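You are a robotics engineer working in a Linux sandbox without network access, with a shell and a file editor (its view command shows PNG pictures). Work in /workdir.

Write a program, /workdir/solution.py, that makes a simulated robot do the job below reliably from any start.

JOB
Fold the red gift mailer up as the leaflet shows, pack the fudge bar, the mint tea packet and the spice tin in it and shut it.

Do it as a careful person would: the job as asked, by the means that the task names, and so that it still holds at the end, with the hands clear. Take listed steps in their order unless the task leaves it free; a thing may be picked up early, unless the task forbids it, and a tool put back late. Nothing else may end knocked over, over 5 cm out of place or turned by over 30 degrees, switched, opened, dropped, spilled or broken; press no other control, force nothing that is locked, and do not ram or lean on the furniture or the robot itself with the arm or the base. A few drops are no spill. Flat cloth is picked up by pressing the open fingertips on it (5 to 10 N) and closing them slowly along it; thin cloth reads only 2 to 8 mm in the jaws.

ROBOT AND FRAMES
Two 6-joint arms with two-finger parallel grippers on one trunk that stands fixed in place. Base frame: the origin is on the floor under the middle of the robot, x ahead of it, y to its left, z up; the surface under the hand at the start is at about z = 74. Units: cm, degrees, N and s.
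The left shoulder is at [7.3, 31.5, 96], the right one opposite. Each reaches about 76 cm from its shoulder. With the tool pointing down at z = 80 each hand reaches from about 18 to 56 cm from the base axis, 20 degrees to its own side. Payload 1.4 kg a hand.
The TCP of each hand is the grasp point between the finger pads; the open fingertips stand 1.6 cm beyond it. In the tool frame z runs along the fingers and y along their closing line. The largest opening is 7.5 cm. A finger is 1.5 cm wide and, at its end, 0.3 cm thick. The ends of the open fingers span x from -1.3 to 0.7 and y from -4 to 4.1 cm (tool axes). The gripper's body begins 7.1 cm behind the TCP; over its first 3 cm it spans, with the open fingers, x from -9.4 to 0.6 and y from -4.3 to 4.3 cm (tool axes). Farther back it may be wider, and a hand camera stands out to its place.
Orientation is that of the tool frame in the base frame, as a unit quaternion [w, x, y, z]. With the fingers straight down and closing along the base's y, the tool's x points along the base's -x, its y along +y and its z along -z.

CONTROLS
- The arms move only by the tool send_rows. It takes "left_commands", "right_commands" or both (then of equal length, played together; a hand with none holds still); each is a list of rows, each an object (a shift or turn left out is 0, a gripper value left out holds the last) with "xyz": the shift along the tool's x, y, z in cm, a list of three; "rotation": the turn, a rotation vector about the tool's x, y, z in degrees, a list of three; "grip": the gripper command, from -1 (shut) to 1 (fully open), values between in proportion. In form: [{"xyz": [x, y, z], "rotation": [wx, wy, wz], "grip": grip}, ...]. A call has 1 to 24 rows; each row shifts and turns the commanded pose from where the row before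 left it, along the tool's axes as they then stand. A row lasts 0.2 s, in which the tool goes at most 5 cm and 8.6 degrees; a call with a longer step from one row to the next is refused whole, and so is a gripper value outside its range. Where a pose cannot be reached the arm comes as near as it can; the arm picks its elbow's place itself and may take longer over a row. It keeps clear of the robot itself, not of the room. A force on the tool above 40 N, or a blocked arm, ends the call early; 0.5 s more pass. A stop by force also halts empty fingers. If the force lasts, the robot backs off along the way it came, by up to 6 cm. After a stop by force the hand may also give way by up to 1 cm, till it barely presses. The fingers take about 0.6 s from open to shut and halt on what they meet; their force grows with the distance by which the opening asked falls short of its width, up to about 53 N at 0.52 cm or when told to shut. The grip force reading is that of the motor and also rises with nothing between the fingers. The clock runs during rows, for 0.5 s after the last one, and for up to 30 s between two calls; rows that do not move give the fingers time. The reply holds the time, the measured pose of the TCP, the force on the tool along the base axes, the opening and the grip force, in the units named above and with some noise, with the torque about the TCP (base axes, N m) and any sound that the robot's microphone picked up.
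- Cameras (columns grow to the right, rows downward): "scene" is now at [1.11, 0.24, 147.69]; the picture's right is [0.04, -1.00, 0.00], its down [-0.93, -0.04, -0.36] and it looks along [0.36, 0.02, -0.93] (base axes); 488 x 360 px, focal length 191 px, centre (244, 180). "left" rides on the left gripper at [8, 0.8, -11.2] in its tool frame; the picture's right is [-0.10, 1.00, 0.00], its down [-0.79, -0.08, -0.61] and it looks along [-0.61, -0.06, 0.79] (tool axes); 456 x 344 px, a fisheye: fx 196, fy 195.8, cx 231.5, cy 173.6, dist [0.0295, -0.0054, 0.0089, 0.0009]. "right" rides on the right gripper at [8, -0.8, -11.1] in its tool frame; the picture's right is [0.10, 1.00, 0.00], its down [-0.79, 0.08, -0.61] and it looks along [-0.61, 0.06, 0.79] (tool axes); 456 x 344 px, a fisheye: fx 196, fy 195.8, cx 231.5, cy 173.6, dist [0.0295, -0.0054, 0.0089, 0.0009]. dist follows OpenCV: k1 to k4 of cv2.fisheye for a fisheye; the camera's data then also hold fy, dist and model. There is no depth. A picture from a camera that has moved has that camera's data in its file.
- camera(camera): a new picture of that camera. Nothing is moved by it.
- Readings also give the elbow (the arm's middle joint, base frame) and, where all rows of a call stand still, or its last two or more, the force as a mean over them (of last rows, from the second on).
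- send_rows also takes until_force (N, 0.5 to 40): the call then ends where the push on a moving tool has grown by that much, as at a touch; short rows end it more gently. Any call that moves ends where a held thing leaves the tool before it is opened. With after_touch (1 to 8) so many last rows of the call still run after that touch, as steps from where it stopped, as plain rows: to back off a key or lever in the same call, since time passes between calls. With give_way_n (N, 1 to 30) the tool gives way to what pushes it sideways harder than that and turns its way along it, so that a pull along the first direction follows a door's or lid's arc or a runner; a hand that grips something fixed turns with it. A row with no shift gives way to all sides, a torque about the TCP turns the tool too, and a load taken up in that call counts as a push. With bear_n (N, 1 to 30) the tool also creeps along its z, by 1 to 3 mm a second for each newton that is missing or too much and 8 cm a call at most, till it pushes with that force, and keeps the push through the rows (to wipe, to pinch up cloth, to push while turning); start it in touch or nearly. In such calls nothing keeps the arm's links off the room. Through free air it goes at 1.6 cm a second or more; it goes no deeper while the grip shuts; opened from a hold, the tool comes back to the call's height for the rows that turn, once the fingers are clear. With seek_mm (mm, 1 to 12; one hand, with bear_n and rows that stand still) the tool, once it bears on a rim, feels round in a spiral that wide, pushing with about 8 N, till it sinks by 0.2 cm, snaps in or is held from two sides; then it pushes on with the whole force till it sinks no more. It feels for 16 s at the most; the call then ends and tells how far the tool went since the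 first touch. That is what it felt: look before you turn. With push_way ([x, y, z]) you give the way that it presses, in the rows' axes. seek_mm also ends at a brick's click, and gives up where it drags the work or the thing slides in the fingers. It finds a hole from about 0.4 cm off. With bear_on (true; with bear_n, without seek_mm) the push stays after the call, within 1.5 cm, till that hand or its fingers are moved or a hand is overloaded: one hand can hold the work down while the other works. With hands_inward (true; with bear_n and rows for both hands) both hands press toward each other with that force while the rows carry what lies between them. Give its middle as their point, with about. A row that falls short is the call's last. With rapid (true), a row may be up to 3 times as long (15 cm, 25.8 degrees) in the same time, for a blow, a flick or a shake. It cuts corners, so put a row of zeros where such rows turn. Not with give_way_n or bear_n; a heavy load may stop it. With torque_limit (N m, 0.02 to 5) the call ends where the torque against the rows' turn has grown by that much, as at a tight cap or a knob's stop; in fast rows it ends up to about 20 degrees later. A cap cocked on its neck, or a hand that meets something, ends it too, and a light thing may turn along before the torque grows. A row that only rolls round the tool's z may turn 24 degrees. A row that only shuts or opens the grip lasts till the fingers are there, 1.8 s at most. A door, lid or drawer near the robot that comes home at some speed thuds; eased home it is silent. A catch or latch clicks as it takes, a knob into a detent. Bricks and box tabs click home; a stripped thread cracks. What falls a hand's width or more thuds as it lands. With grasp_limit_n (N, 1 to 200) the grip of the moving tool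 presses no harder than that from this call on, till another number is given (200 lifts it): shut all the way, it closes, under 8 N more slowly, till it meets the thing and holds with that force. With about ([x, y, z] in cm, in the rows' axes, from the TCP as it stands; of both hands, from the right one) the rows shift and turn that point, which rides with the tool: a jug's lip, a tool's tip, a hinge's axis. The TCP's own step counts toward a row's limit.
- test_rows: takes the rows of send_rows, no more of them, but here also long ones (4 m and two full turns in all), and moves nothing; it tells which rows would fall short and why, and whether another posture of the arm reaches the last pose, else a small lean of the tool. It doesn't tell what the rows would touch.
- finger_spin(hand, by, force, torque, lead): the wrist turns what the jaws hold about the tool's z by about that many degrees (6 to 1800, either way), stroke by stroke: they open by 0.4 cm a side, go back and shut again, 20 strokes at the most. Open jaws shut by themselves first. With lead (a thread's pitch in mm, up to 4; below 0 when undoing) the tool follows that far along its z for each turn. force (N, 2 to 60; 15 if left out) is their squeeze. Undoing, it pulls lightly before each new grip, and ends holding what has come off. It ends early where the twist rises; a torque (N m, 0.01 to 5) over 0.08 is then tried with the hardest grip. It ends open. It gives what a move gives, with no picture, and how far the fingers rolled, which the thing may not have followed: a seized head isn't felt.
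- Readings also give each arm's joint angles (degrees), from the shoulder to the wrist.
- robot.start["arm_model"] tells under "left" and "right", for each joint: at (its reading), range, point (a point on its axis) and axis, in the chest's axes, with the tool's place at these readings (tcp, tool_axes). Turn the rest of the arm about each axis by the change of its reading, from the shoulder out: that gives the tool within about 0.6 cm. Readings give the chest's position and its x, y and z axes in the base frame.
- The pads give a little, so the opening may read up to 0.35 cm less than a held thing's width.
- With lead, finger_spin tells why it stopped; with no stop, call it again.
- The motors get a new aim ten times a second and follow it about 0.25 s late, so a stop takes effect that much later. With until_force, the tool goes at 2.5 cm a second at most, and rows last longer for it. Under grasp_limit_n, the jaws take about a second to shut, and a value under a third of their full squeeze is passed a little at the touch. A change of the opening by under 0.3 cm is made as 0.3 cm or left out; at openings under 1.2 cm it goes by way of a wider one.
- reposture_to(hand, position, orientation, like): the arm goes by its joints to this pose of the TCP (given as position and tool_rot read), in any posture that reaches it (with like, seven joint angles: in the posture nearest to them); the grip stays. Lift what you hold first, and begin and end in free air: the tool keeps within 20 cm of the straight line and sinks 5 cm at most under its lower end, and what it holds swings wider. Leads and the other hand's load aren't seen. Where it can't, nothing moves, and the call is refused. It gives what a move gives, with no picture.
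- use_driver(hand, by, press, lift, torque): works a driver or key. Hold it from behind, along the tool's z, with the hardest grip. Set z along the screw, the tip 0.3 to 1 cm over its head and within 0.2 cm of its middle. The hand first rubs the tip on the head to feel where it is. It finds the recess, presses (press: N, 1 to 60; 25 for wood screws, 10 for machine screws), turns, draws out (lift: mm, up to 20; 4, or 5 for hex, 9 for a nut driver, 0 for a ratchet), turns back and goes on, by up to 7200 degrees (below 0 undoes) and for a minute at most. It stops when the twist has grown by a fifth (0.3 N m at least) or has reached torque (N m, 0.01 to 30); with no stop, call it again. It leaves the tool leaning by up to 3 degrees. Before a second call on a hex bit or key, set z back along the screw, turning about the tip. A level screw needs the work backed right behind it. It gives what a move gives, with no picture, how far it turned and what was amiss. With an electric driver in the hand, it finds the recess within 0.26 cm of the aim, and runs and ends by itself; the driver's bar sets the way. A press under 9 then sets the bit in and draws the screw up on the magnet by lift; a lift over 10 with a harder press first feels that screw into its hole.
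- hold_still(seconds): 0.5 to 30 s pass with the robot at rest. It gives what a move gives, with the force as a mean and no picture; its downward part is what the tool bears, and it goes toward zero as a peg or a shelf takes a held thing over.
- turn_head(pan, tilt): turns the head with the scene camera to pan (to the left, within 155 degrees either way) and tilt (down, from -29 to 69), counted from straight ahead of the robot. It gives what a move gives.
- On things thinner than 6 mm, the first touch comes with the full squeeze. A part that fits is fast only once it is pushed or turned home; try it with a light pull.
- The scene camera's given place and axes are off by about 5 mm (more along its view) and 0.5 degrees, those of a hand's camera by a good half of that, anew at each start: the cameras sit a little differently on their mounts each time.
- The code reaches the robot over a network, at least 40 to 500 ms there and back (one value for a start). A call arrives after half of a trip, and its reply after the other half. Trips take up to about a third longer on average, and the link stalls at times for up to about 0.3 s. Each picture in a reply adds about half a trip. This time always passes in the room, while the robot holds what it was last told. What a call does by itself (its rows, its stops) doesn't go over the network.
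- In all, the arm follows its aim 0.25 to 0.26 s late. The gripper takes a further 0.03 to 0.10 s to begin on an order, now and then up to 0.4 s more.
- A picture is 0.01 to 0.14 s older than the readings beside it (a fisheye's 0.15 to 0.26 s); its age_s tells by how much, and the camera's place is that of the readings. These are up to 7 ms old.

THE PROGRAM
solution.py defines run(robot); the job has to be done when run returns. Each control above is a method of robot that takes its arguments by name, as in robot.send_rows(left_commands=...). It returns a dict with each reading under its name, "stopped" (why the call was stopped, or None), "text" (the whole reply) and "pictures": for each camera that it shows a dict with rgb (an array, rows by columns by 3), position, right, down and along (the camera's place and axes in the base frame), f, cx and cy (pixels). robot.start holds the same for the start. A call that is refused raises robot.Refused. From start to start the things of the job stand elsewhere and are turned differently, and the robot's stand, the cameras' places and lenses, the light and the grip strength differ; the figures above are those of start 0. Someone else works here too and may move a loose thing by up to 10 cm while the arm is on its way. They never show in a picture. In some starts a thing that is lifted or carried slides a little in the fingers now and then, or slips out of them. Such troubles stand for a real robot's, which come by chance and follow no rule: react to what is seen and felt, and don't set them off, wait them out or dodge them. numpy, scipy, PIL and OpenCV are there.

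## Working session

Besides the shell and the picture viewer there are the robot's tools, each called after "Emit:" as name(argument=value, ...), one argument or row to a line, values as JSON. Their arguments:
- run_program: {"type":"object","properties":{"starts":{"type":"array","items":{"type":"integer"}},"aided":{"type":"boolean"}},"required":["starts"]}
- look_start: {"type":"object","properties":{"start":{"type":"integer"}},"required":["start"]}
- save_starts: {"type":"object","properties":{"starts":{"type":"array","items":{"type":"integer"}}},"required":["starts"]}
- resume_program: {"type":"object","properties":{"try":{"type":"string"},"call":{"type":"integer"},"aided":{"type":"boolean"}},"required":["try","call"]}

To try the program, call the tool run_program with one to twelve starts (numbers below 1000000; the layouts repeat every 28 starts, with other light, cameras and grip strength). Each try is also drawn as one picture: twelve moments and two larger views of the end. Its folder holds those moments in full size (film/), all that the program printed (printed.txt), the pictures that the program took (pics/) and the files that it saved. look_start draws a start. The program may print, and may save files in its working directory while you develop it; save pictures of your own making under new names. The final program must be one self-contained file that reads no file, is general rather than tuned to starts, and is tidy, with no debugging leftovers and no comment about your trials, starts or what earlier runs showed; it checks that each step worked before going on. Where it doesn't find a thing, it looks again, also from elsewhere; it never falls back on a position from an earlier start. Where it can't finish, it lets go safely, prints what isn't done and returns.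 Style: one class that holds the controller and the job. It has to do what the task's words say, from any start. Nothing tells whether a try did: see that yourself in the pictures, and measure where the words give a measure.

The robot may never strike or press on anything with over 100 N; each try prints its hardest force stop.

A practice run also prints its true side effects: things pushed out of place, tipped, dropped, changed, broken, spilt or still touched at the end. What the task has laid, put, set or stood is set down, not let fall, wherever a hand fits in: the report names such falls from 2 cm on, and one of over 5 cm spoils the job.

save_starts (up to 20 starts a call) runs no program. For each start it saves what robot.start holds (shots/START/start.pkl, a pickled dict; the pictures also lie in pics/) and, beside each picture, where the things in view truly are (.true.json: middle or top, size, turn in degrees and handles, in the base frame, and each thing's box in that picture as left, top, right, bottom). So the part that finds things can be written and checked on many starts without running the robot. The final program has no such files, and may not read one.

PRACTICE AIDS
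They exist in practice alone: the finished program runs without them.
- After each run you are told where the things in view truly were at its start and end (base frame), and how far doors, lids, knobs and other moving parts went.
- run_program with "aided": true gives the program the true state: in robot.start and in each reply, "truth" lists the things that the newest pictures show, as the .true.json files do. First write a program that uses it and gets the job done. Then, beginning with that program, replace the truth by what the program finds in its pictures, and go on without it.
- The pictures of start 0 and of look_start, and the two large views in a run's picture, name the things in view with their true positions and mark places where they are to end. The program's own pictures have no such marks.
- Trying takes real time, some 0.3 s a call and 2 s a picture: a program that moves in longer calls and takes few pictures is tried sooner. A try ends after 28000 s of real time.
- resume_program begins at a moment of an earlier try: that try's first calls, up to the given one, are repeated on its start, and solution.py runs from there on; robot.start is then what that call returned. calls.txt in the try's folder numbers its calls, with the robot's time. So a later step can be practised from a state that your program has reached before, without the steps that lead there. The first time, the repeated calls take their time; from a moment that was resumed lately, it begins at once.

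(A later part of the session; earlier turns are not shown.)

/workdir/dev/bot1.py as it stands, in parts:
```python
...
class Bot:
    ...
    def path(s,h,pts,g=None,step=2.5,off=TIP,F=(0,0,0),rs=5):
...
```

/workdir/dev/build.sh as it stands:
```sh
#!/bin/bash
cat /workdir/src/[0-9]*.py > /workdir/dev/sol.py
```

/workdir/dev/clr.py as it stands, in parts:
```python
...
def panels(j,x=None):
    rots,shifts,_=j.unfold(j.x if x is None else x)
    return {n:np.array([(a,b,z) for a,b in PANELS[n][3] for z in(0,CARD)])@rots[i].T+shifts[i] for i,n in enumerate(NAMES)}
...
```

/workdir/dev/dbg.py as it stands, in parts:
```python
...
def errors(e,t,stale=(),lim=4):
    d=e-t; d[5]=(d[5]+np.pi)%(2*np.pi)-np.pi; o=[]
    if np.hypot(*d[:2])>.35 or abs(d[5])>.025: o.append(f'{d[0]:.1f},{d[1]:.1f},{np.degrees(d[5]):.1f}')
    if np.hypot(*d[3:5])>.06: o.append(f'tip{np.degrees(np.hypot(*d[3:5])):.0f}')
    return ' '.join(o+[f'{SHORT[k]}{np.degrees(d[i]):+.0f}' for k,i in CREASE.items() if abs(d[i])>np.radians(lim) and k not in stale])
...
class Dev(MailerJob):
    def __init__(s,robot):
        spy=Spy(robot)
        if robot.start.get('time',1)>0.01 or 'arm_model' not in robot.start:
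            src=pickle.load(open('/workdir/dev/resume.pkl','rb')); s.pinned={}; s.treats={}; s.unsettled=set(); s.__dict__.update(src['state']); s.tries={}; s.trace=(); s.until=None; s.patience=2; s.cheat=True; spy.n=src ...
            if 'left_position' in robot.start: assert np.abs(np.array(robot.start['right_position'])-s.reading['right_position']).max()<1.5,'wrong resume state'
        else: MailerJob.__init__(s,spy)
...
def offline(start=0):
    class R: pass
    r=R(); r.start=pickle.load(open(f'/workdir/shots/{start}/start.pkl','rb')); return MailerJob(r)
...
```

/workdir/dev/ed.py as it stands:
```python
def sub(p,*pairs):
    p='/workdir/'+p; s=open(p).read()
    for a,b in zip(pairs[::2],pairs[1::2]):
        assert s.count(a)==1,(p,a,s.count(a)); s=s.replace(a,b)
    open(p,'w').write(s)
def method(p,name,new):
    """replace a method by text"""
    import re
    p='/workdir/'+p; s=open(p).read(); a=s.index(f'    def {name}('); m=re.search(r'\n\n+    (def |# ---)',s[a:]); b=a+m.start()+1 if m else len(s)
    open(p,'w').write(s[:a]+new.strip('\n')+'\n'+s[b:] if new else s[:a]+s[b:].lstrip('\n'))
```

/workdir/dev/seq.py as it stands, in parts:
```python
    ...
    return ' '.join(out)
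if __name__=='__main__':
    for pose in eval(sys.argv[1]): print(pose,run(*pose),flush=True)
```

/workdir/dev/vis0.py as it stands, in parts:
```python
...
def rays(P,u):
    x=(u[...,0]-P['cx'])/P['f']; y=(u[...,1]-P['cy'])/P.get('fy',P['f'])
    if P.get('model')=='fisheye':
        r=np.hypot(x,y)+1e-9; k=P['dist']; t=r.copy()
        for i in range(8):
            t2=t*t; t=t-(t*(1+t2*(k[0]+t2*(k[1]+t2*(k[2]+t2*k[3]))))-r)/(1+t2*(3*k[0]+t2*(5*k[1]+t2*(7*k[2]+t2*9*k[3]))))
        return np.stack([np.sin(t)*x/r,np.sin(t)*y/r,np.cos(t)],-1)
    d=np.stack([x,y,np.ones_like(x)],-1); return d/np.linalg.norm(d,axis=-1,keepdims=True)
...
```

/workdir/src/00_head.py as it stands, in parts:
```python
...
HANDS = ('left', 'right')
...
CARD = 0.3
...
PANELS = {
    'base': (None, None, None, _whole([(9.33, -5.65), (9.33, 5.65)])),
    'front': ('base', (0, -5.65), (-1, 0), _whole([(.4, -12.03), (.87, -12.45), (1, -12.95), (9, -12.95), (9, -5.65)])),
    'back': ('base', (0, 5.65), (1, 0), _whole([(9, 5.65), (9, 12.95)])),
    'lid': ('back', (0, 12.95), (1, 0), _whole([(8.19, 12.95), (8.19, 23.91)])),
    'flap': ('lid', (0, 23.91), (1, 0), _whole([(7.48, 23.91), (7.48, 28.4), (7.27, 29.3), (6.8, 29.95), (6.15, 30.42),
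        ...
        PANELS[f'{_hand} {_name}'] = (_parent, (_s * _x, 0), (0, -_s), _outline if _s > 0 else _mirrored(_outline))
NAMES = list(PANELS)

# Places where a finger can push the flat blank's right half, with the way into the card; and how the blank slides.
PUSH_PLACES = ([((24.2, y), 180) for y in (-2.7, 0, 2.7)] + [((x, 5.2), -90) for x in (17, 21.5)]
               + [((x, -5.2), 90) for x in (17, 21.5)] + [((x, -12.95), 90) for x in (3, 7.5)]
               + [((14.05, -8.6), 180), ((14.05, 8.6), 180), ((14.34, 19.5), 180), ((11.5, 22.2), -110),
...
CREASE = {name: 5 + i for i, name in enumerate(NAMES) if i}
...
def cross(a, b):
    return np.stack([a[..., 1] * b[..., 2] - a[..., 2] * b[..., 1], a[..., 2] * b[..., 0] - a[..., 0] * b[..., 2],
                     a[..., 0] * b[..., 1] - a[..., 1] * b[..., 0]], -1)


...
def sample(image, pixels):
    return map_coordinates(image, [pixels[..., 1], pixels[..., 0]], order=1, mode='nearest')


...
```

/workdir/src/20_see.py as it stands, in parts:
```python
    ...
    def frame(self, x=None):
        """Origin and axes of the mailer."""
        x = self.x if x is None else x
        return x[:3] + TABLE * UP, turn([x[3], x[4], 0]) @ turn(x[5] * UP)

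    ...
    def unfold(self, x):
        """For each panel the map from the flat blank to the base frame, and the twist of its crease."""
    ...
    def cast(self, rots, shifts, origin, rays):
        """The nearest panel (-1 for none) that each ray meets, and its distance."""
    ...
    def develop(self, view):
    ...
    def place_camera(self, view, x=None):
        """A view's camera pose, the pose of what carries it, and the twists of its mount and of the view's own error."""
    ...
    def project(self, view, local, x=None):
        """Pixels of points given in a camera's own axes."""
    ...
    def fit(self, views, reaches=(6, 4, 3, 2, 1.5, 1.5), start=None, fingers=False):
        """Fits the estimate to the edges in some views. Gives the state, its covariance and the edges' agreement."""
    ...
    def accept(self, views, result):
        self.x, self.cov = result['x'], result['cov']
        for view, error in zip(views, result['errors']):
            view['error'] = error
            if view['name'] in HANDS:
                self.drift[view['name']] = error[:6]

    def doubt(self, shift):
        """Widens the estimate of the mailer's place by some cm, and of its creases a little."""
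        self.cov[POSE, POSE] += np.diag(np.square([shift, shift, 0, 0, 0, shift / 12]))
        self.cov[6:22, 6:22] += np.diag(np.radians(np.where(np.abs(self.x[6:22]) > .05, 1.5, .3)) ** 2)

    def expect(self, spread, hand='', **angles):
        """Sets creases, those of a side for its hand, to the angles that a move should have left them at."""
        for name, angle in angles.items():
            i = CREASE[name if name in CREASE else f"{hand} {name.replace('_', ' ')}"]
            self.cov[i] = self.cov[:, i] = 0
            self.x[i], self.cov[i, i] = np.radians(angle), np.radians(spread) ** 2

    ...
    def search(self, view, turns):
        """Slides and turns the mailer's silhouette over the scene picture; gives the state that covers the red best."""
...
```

```bash
cd /workdir; cat > /tmp/e.py <<'EOF'
import sys; sys.path.insert(0,'/workdir/dev')
from ed import *
method('src/20_see.py','cast','''    def cast(self, rots, shifts, origin, rays, panels=np.arange(len(NAMES))):
        """The nearest of some panels (-1 for none) that each ray meets, and its distance."""
        starts = np.einsum('kij,ki->kj', rots[panels], origin - shifts[panels])[:, None]
        ways = rays @ rots[panels]
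        depth = (CARD / 2 - starts[..., 2]) / np.where(np.abs(ways[..., 2]) < 1e-6, 1e-6, ways[..., 2])
        columns, rows = (np.clip((starts[..., i] + depth * ways[..., i] + corner) * 20, 0, last).astype(int)
                         for i, corner, last in ((0, 27.5, 1099), (1, 16, 999)))
        hit = (self.panel_map[rows, columns] == panels[:, None]) & (depth > 0)
        depth = np.where(hit, depth, np.inf)
        return np.where(hit.any(0), panels[depth.argmin(0)], -1), depth.min(0)
''')
method('src/20_see.py','update','''    def sight_lines(self, view):
        """A camera's place, rays toward the mailer, and the area of red (above 0) or of other things that each shows."""
        at, look = self.place_camera(view)[:2]
        way = self.frame()[0] + self.frame()[1] @ [0, 5, 4] - at
        step = .7 / np.clip(np.linalg.norm(way), 27, 70)
        turns = np.stack(np.meshgrid(*[np.arange(-1.15, 1.15, step)] * 2), -1).reshape(-1, 2)
        theta = np.linalg.norm(turns, axis=1, keepdims=True)
        local = np.hstack([turns * np.sinc(theta / np.pi), np.cos(theta)])
        local = local[np.linalg.norm(cross(local, way @ look), axis=1) < 34]
        pixel = self.project(view, local)
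        lit = np.clip(2 * (sample(view['light'], pixel) - 4.6), 0, 1)
        area = .5 * np.clip((sample(view['redness'], pixel) - .3) / .06, -lit, 1) * sample(view['clear'], pixel)
        return at, local[area != 0] @ look.T, area[area != 0]

    def merit(self, lines, result):
        """How well a fit explains the pictures: by the red that its panels cover, and by their edges."""
        rots, shifts, _ = self.unfold(result['x'])
        covered = sum(area[self.cast(rots, shifts, at, rays)[0] >= 0].sum() for at, rays, area in lines)
        return covered + (.8 * result['matched'] - .3 * result['seen']).sum()

    def scan(self, lines, x, name):
        """The angle at which a crease's panels cover the red best, and what that gains over its angle in x."""
        moved, x, now = self.moved_by[:, NAMES.index(name)], x.copy(), x[CREASE[name]]
        rots, shifts, _ = self.unfold(x)
        free = [self.cast(rots, shifts, at, rays, np.flatnonzero(~moved))[0] < 0 for at, rays, _ in lines]
        lines = [(at, rays[kept], area[kept]) for (at, rays, area), kept in zip(lines, free)]
        angles, gains = np.r_[now, np.radians(np.arange(*SWING[name.split()[-1]], 6))], []
        for x[CREASE[name]] in angles:
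            rots, shifts, _ = self.unfold(x)
            gains.append(sum(area[self.cast(rots, shifts, at, rays, np.flatnonzero(moved))[0] >= 0].sum() for at, rays, area in lines))
        gains = np.array(gains) - gains[0] - 2 * np.abs(angles - now)
        return gains.max(), angles[gains.argmax()]

    def refit(self, views, lines, start):
        """Fits from a start, then tries other angles for the creases that are unsure or whose edges aren't found."""
        self.x, prior, tried = start, self.cov.copy(), set()
        best = self.fit(views)
        best['merit'] = self.merit(lines, best)
        for _ in range(4):
            missed = (best['seen'] - 1.6 * best['matched']) @ self.moved_by
            names = [name for i, name in enumerate(NAMES) if i and name not in tried and not self.is_fixed(name)
                     and (missed[i] > 2 or prior[CREASE[name], CREASE[name]] > np.radians(4.5) ** 2)]
            gain, angle, name = max([(*self.scan(lines, best['x'], name), name) for name in names] + [(0, 0, '')])
            if gain < 3:
                break
            tried.add(name)
            kept = self.x.copy(), self.cov.copy()
            self.expect(8, **{name: np.degrees(angle)})
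            other = self.fit(views)
            other['merit'] = self.merit(lines, other)
            if other['merit'] > best['merit'] + 3:
                best = other
            else:
                self.x, self.cov = kept
        self.cov = prior
        return best

    def is_fixed(self, name):
        """Whether a latched side holds a crease."""
        words = name.split()
        return bool(self.done) if name in ('front', 'back') else words[0] in self.done and words[-1] != 'wing'

    def update(self, views, shift):
        """Fits the estimate to some views, and searches the table for the mailer if it isn't where it should be."""
        start, lines = self.x.copy(), [self.sight_lines(view) for view in views]
        results = [self.refit(views, lines, start.copy())] if shift < 3 else []
        if not results or results[0]['share'] < .6:
            self.x = start
            self.doubt(3)
            results.append(self.refit(views, lines, self.search(views[0], range(-32, 33, 4))))
            results[-1]['merit'] -= 10
        self.result = max(results, key=lambda result: result['merit'])
        self.accept(views, self.result)
''')
sub('src/00_head.py',"NAMES = list(PANELS)\n","""NAMES = list(PANELS)
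# The angles that each kind of crease can be found at.
SWING = {'front': (0, 103), 'back': (0, 109), 'lid': (-42, 97), 'flap': (0, 109), 'ear': (-36, 109), 'wing': (-24, 109),
         'outer': (0, 91), 'top': (0, 91), 'inner': (0, 127)}
""")
EOF
python3 /tmp/e.py; bash dev/build.sh; cat > dev/ev.py <<'EOF'
# offline evaluation of update() on the recorded looks
from dbg import *
J={}
def load(f):
    st=int(f.split('start')[1].split('/')[0])
    if st not in J:
        J[st]=offline(st%28 if not os.path.exists(f'/workdir/shots/{st}') else st)
    j=J[st]; d=pickle.load(open(f,'rb'))
    if 'true' not in d: return None,None,None
    if 'arms' in d: j.arms=d['arms']
    j.x=d['x'].copy(); j.cov=d['cov'].copy(); t=d['true']
    j.done=d.get('done',{h for h in HANDS if abs(np.degrees(t[CREASE[h+' top']])-81)<7 and abs(np.degrees(t[CREASE[h+' inner']])-99)<7})
    views=[j.develop(dict(v,error=np.zeros(7))) for v in d['views']]
    return j,d,views
def files(pat): return sorted(f for p in pat.split() for f in glob.glob(f'/workdir/runs/{p}*/l[0-9]*.pkl'))
def name(f): return f.split('/')[-2].replace('_start','s')+' '+f.split('/')[-1][1:-4]
if __name__=='__main__':
    for f in files(sys.argv[1]):
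        j,d,views=load(f)
        if j is None or len(sys.argv)>2 and not re.search(sys.argv[2],d['tag']): continue
        t0=time.time(); pe=errors(j.x,d['true'],d['stale'],6); j.update(views,d['shift']); e=errors(j.x,d['true'],d['stale'])
        if e or j.result['share']<.6: print(name(f),d['tag'][:22],len(views),'%.2f %.1fs'%(j.result['share'],time.time()-t0),f'[{pe}] -> [{e}]',flush=True)
EOF
cd dev; export OMP_NUM_THREADS=1; (python3 ev.py "078 079 080 081 082 083 084 088" > /tmp/a.txt &  python3 ev.py "086 089" > /tmp/b.txt; wait); cat /tmp/a.txt /tmp/b.txt | cut -c1-170
```

```text
080s0 181 insist<insist 1 0.64 0.3s [tip15 front+8 back-7] -> [0.9,-0.1,0.1 tip15 front+8 back-23]
080s0 186 hold<crease_front 2 0.87 0.0s [front-8 back+7] -> [front-6]
080s0 203 insist<insist 1 0.65 0.3s [tip15 front+9 back-8] -> [0.9,-0.2,0.1 tip15 front+9 back-23]
081s0 184 crease_front<raise_fro 3 0.64 0.2s [2.1,0.4,-2.6 tip12 back-9] -> [front+4]
081s0 203 insist<insist 1 0.82 0.3s [4.3,6.7,-35.9 back+10 lid-45] -> [-0.5,0.1,0.4 back+7 lid-6]
081s0 250 align<align 1 0.82 0.2s [] -> [front+35]
081s0 263 align<align 1 0.95 0.1s [] -> [-0.4,0.1,0.0]
081s0 286 hold<fold_front 2 0.86 0.2s [] -> [rbe-7 rw-22]
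081s0 295 fold_front<raise_front 3 0.83 0.4s [] -> [rbe-5 rw-16]
081s0 302 hold<raise_back 3 0.73 0.3s [] -> [rfe-8]
081s0 313 raise_back<raise_rear 3 0.76 0.4s [back+22] -> [rfe-5]
081s0 320 hold<raise_back 3 0.75 0.2s [] -> [rfe-5]
082s0 176 crease_front<raise_fro 3 0.74 0.5s [1.9,0.6,-3.9 tip15 back-11] -> [front+4]
082s0 182 hold<fold_front 3 0.89 0.2s [0.6,0.0,-0.1] -> [rw-5]
082s0 212 fold_back<raise_rear 3 0.82 0.4s [back+8 lbe-23 lw-10 rbe-21] -> [back+7 lid-8 lbe-8 lw-10 rbe-10]
082s0 234 fold_ear<step2 3 0.61 0.9s [0.9,0.3,4.2 back-7 rbe+86] -> [0.2,-0.2,2.3 rfe-15 rbe+9 rw+4]
082s0 252 fold_ear<step2 3 0.88 0.2s [] -> [-0.2,-0.2,-0.2]
083s0 176 crease_front<raise_fro 3 0.70 0.5s [1.7,0.5,-4.2 tip15 back-12] -> [-0.1,-0.1,1.5]
083s0 182 hold<fold_front 3 0.88 0.2s [0.6,0.1,-0.1] -> [rw-6]
083s0 215 fold_back<raise_rear 3 0.86 0.5s [front+20 back-10 lbe+13 lw-6 rbe+22] -> [lw-6 rbe+19]
083s0 251 fold_ear<step2 3 0.86 1.5s [1.3,0.4,4.6 back-6 rbe+88] -> [-0.3,-0.3,0.1]
084s0 215 fold_back<raise_rear 3 0.86 0.4s [front+19 back-7 lbe+7 lw-6 rbe+16] -> [lw-6]
084s0 234 lean_back<fold_ear 3 0.86 0.3s [] -> [lfe-4]
084s0 257 fold_ear<step2 3 0.81 0.1s [] -> [-0.3,-0.3,0.1]
084s0 280 fold_ear<step2 3 0.89 0.1s [] -> [-0.3,-0.2,0.1]
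084s0 290 crease_side<close_side 3 0.85 0.2s [rt-6 ri+7] -> [lfe-5 rt-6 ri+5]
084s0 322 latch_side<close_side 3 0.77 0.1s [rt+16 ri-14] -> [rt+14 ri-14]
084s0 348 latch_side<close_side 3 0.78 0.1s [rt+16 ri-15] -> [rt+16 ri-14]
086s0 368 fold_ear<step2 3 0.88 0.1s [] -> [lbe+9]
086s0 418 latch_side<close_side 3 0.74 0.4s [lfe-6 lo+30 lt+49 li+87] -> [lfe-7]
086s0 486 pack<step2 1 0.82 0.0s [lid-12] -> [back+6 lid-11]
086s0 503 pack<step2 2 0.78 0.1s [lid+12] -> [lid+10 ro-4]
086s0 509 pack<step2 1 0.81 0.0s [lid-12] -> [back+6 lid-11]
086s0 526 pack<step2 2 0.70 0.1s [lid+11] -> [lid+10]
086s0 532 pack<step2 1 0.80 0.0s [lid-11] -> [back+6 lid-11]
086s0 536 take_front<fold_wing 2 0.70 0.0s [lid+11] -> [lid+11]
086s0 542 take_front<fold_wing 2 0.76 0.1s [] -> [-0.2,0.3,-0.2]
086s0 551 fold_wing<step2 3 0.65 0.2s [lid+10] -> [lid+9 lw+7]
086s0 574 fold_wing<step2 3 0.67 0.3s [lid+10] -> [rw+6]
086s0 588 take_front<close_lid 2 0.76 0.1s [lid-6] -> [lid-4]
086s0 604 insist<insist 1 0.74 0.1s [] -> [lid+7]
089s1 206 crease_front<raise_fro 3 0.72 0.2s [1.3,0.4,-3.5 tip17 back-13] -> [front+5]
089s1 221 fold_front<raise_front 3 0.80 0.4s [-1.0,-0.7,6.1] -> [front-6]
089s1 265 fold_ear<step2 3 0.79 0.2s [back+14 rbe-9] -> [rbe-6]
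089s1 284 crease_side<close_side 3 0.88 0.2s [] -> [lfe-4]
089s1 298 straighten_back<close_ 3 0.78 0.5s [-0.2,-0.3,-1.6 back+11] -> [lfe-6]
089s1 329 latch_side<close_side 3 0.89 0.4s [back+8 rbe-12 ro+38 rt+43 ri+26] -> [rbe-12 rt-27 ri+27]
089s1 336 open_wing<close_side 3 0.81 0.2s [back+14 rw-6] -> [lfe-5]
089s1 345 insist<insist 1 0.88 0.1s [front+12] -> [front+12]
089s22 135 crease_front<raise_fro 3 0.58 2.2s [1.5,-0.9,3.9 tip16 back-16] -> [-0.8,0.3,-0.7 tip16 front+38 back-19 lo+11]
```

```bash
cd /workdir; ls; wc -l src/*.py; cat src/00_head.py
```

```text
dev
geo.py
last.sh
pics
res.sh
runs
shots
solution.py
src
start0
v
   186 src/00_head.py
   216 src/10_arm.py
   400 src/20_see.py
    87 src/25_table.py
    89 src/30_start.py
   129 src/35_push.py
   386 src/40_fold.py
   180 src/50_pack.py
    98 src/60_shut.py
   100 src/70_job.py
  1871 total
"""Folds the red gift mailer, packs the three treats in it and shuts it.

Lengths are in cm, forces in N and angles in degrees (joints in radians). The mailer's frame has its
origin under the middle of the base, x to the right and y toward the lid. Moves are written for the
right hand and mirrored for the left one.
"""
import re

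import cv2
import numpy as np
from scipy.ndimage import gaussian_filter1d, map_coordinates
from scipy.spatial.transform import Rotation

HANDS = ('left', 'right')
SIDE = {'left': -1, 'right': 1}
OTHER = {'left': 'right', 'right': 'left'}
TABLE = 74.0
CARD = 0.3
BOX_PLACE = np.array([38.5, 0.])
UP = np.array([0., 0., 1.])

# Half the length and width of each treat, and their common height.
TREATS = {'fudge bar': (4.25, 2.1), 'mint tea packet': (3.5, 2.4), 'spice tin': (2.7, 2.7)}
THICK = 1.8
# Their places in the box (x and level), and their tints there, as against the wood of the table.
PACKED_AT = {'fudge bar': (-2.8, CARD), 'mint tea packet': (2.9, CARD), 'spice tin': (0, CARD + THICK)}
PACKED_TINTS = {'fudge bar': (0, -.17), 'mint tea packet': (-.4, .28), 'spice tin': (.13, .42)}

# The six moving joints: servo stiffness (N cm / rad), friction band, sag, backlash and give under load.
JOINTS = [0, 1, 3, 4, 5, 6]
STIFFNESS = np.array([8000, 8000, 8000, 1050, 1050, 1050.])
FRICTION = np.radians([0.32, 0.46, 0.36, 0.45, 0.62, 0.5])
LOAD_FRICTION = 0.13
SAG = np.radians([0, -0.1, -0.25, 0.1, 0, 0])
BACKLASH = np.radians([0.16, 0.06, 0.03, 0.04, 0.08, 0.05])
GIVE = np.radians([0.05, 0.04, 0.08, 0.5, 0.5, 0.5]) / 100
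CHEST = np.array([0, 0, 92]), np.array([15, 40, 8])
TIP = np.array([-0.05, 0, 1.6])
NOSE = np.array([0.4, 0, 1.5])
NEAR_PAD = np.array([0.2, 3.75, 1.55])
FAR_PAD = np.array([0.6, -3.75, 1.55])
WEDGE = np.array([0.4, 1.9, 1.5])

# Panels: name -> (parent, a point of the crease, its axis, outline on the flat blank).
def _mirrored(points):
    return [(-x, y) for x, y in reversed(points)]


def _whole(half):
    return half + _mirrored(half)


PANELS = {
    'base': (None, None, None, _whole([(9.33, -5.65), (9.33, 5.65)])),
    'front': ('base', (0, -5.65), (-1, 0), _whole([(.4, -12.03), (.87, -12.45), (1, -12.95), (9, -12.95), (9, -5.65)])),
    'back': ('base', (0, 5.65), (1, 0), _whole([(9, 5.65), (9, 12.95)])),
    'lid': ('back', (0, 12.95), (1, 0), _whole([(8.19, 12.95), (8.19, 23.91)])),
    'flap': ('lid', (0, 23.91), (1, 0), _whole([(7.48, 23.91), (7.48, 28.4), (7.27, 29.3), (6.8, 29.95), (6.15, 30.42),
                                               (5.3, 30.58)])),
}
_EAR = [(9, 5.85), (13.7, 5.85), (14.05, 6.2), (14.05, 11.08), (11.6, 12.52), (9, 12.7)]
for _hand, _s in SIDE.items():
    for _name, _parent, _x, _outline in (
            ('front ear', 'front', 9, [(x, -y) for x, y in reversed(_EAR)]),
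            ('back ear', 'back', 9, _EAR),
            ('wing', 'lid', 8.19, [(8.19, 13.15), (10, 13.63), (11.75, 14.88), (13.3, 16.55), (14.34, 17.95),
                                   (14.34, 21.18), (8.19, 23.38)]),
            ('outer', 'base', 9.33, [(9.33, -5.76), (16.63, -5.76), (16.63, 5.76), (9.33, 5.76)]),
            ('top', _hand + ' outer', 16.63, [(16.63, -5.35), (17.31, -5.33), (17.31, 5.33), (16.63, 5.35)]),
            ('inner', _hand + ' top', 17.31, [(17.31, -5.33), (24.2, -5.05), (24.2, 5.05), (17.31, 5.33)])):
        PANELS[f'{_hand} {_name}'] = (_parent, (_s * _x, 0), (0, -_s), _outline if _s > 0 else _mirrored(_outline))
NAMES = list(PANELS)
# The angles that each kind of crease can be found at.
SWING = {'front': (0, 103), 'back': (0, 109), 'lid': (-42, 97), 'flap': (0, 109), 'ear': (-36, 109), 'wing': (-24, 109),
         'outer': (0, 91), 'top': (0, 91), 'inner': (0, 127)}

# Places where a finger can push the flat blank's right half, with the way into the card; and how the blank slides.
PUSH_PLACES = ([((24.2, y), 180) for y in (-2.7, 0, 2.7)] + [((x, 5.2), -90) for x in (17, 21.5)]
               + [((x, -5.2), 90) for x in (17, 21.5)] + [((x, -12.95), 90) for x in (3, 7.5)]
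               + [((14.05, -8.6), 180), ((14.05, 8.6), 180), ((14.34, 19.5), 180), ((11.5, 22.2), -110),
                  ((7.48, 26.5), 180), ((2.5, 30.58), -90)])
SLIDE_CENTRE = 6.2j
SLIDE_RADIUS = 15.

# Edges of an open finger that its own camera sees against the table (tool frame, the finger at +y).
FINGER_EDGES = [[(0.7, 4.01, 1.2), (0.7, 4.4, -1.0)], [(0.7, 4.76, -2.0), (0.7, 5.89, -4.7)],
                [(-0.2, 3.75, 1.56), (-0.7, 3.75, 1.31)], [(-1.37, 3.75, 0.6), (-3.17, 3.75, -2.2)]]

# Layout of the estimate: mailer pose, crease angles, and the errors of the arms and the cameras.
POSE = slice(0, 6)
CREASE = {name: 5 + i for i, name in enumerate(NAMES) if i}
OFFSET = {'left': slice(22, 28), 'right': slice(28, 34)}
MOUNT = {'left': slice(34, 40), 'right': slice(40, 46), 'scene': slice(46, 52)}
LENS = {'left': 52, 'right': 53, 'scene': 54}
SIZE = 55


class Trouble(Exception):
    """A step can't go on as planned."""


def unit(v):
    v = np.asarray(v, float)
    return v / (np.linalg.norm(v, axis=-1, keepdims=True) + 1e-12)


def cross(a, b):
    return np.stack([a[..., 1] * b[..., 2] - a[..., 2] * b[..., 1], a[..., 2] * b[..., 0] - a[..., 0] * b[..., 2],
                     a[..., 0] * b[..., 1] - a[..., 1] * b[..., 0]], -1)


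def turn(v):
    """Rotation matrix of a rotation vector in radians."""
    return cv2.Rodrigues(np.asarray(v, float))[0]


def turn_of(matrix):
    return Rotation.from_matrix(matrix).as_rotvec()


def about(axis, degrees):
    return turn(np.radians(degrees) * np.asarray(axis, float))


def heading(degrees):
    return np.array([np.cos(np.radians(degrees)), np.sin(np.radians(degrees)), 0.])


def aim(camera, out=0., back=0.):
    """Fingers down with the camera toward an azimuth, then the wrist leaned toward +x (out) and +y (back)."""
    x = heading(camera)
    return about((-1, 0, 0), back) @ about((0, 1, 0), out) @ np.column_stack([x, cross(-UP, x), -UP])


def leaning(camera, lean):
    """Fingers down with the camera toward an azimuth, and the wrist leaned that way too."""
    return about(heading(camera + 90), lean) @ aim(camera)


def bent(panel, point, **angles):
    """Place and axes of a point of the flat blank's right half, with creases folded by some degrees."""
    name = panel if panel in PANELS else 'right ' + panel.replace('_', ' ')
    point, axes = np.asarray(point, float), np.eye(3)
    while name != 'base':
        parent, pivot, axis, _ = PANELS[name]
        rot = about([*axis, 0], angles.get(name.replace('right ', '').replace(' ', '_'), 0))
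        pivot = np.array([*pivot, CARD / 2])
        point, axes, name = pivot + rot @ (point - pivot), rot @ axes, parent
    return point, axes


def sample(image, pixels):
    return map_coordinates(image, [pixels[..., 1], pixels[..., 0]], order=1, mode='nearest')


class MailerJob:
    def __init__(self, robot):
        self.robot = robot
        self.reading = robot.start
        chest = np.array(robot.start['chest position'], float)
        self.arms = {}
        for hand in HANDS:
            model = robot.start['arm_model'][hand]
            self.arms[hand] = dict(
                at=np.radians(model['at'])[JOINTS], limits=np.radians(model['range'])[JOINTS],
                points=np.array(model['point'])[JOINTS] + chest, axes=unit(np.array(model['axis'])[JOINTS]),
                tcp=np.array(model['tcp']) + chest, tool=Rotation.from_matrix(np.array(model['tool_axes']).T).as_matrix())
        self.x = np.zeros(SIZE)
        spread = np.zeros(SIZE)
        spread[:22] = 1e-3
        for hand in HANDS:
            spread[OFFSET[hand]] = np.radians([.6, .5, .5, 2, 2, 2])
            spread[MOUNT[hand]] = [.3] * 3 + [.007] * 3
        spread[MOUNT['scene']] = [.6] * 3 + [.01] * 3
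        spread[list(LENS.values())] = .005
        self.cov = np.diag(spread ** 2)
        self.drift = {hand: np.zeros(6) for hand in HANDS}
        self.last_way = {hand: np.zeros(6) for hand in HANDS}
        self.commanded, self.goal, self.force, self.pinned, self.treats = {}, {}, {}, {}, {}
        self.unsettled, self.done, self.clicks, self.front_holder = set(), set(), 0, None
        self.edge = self.leaflet_map = self.blank_place = self.hooked = None
        self.beyond = dict.fromkeys(CREASE, 0.)
        for hand in HANDS:
            self.settle(hand)
        self.build_model()
```

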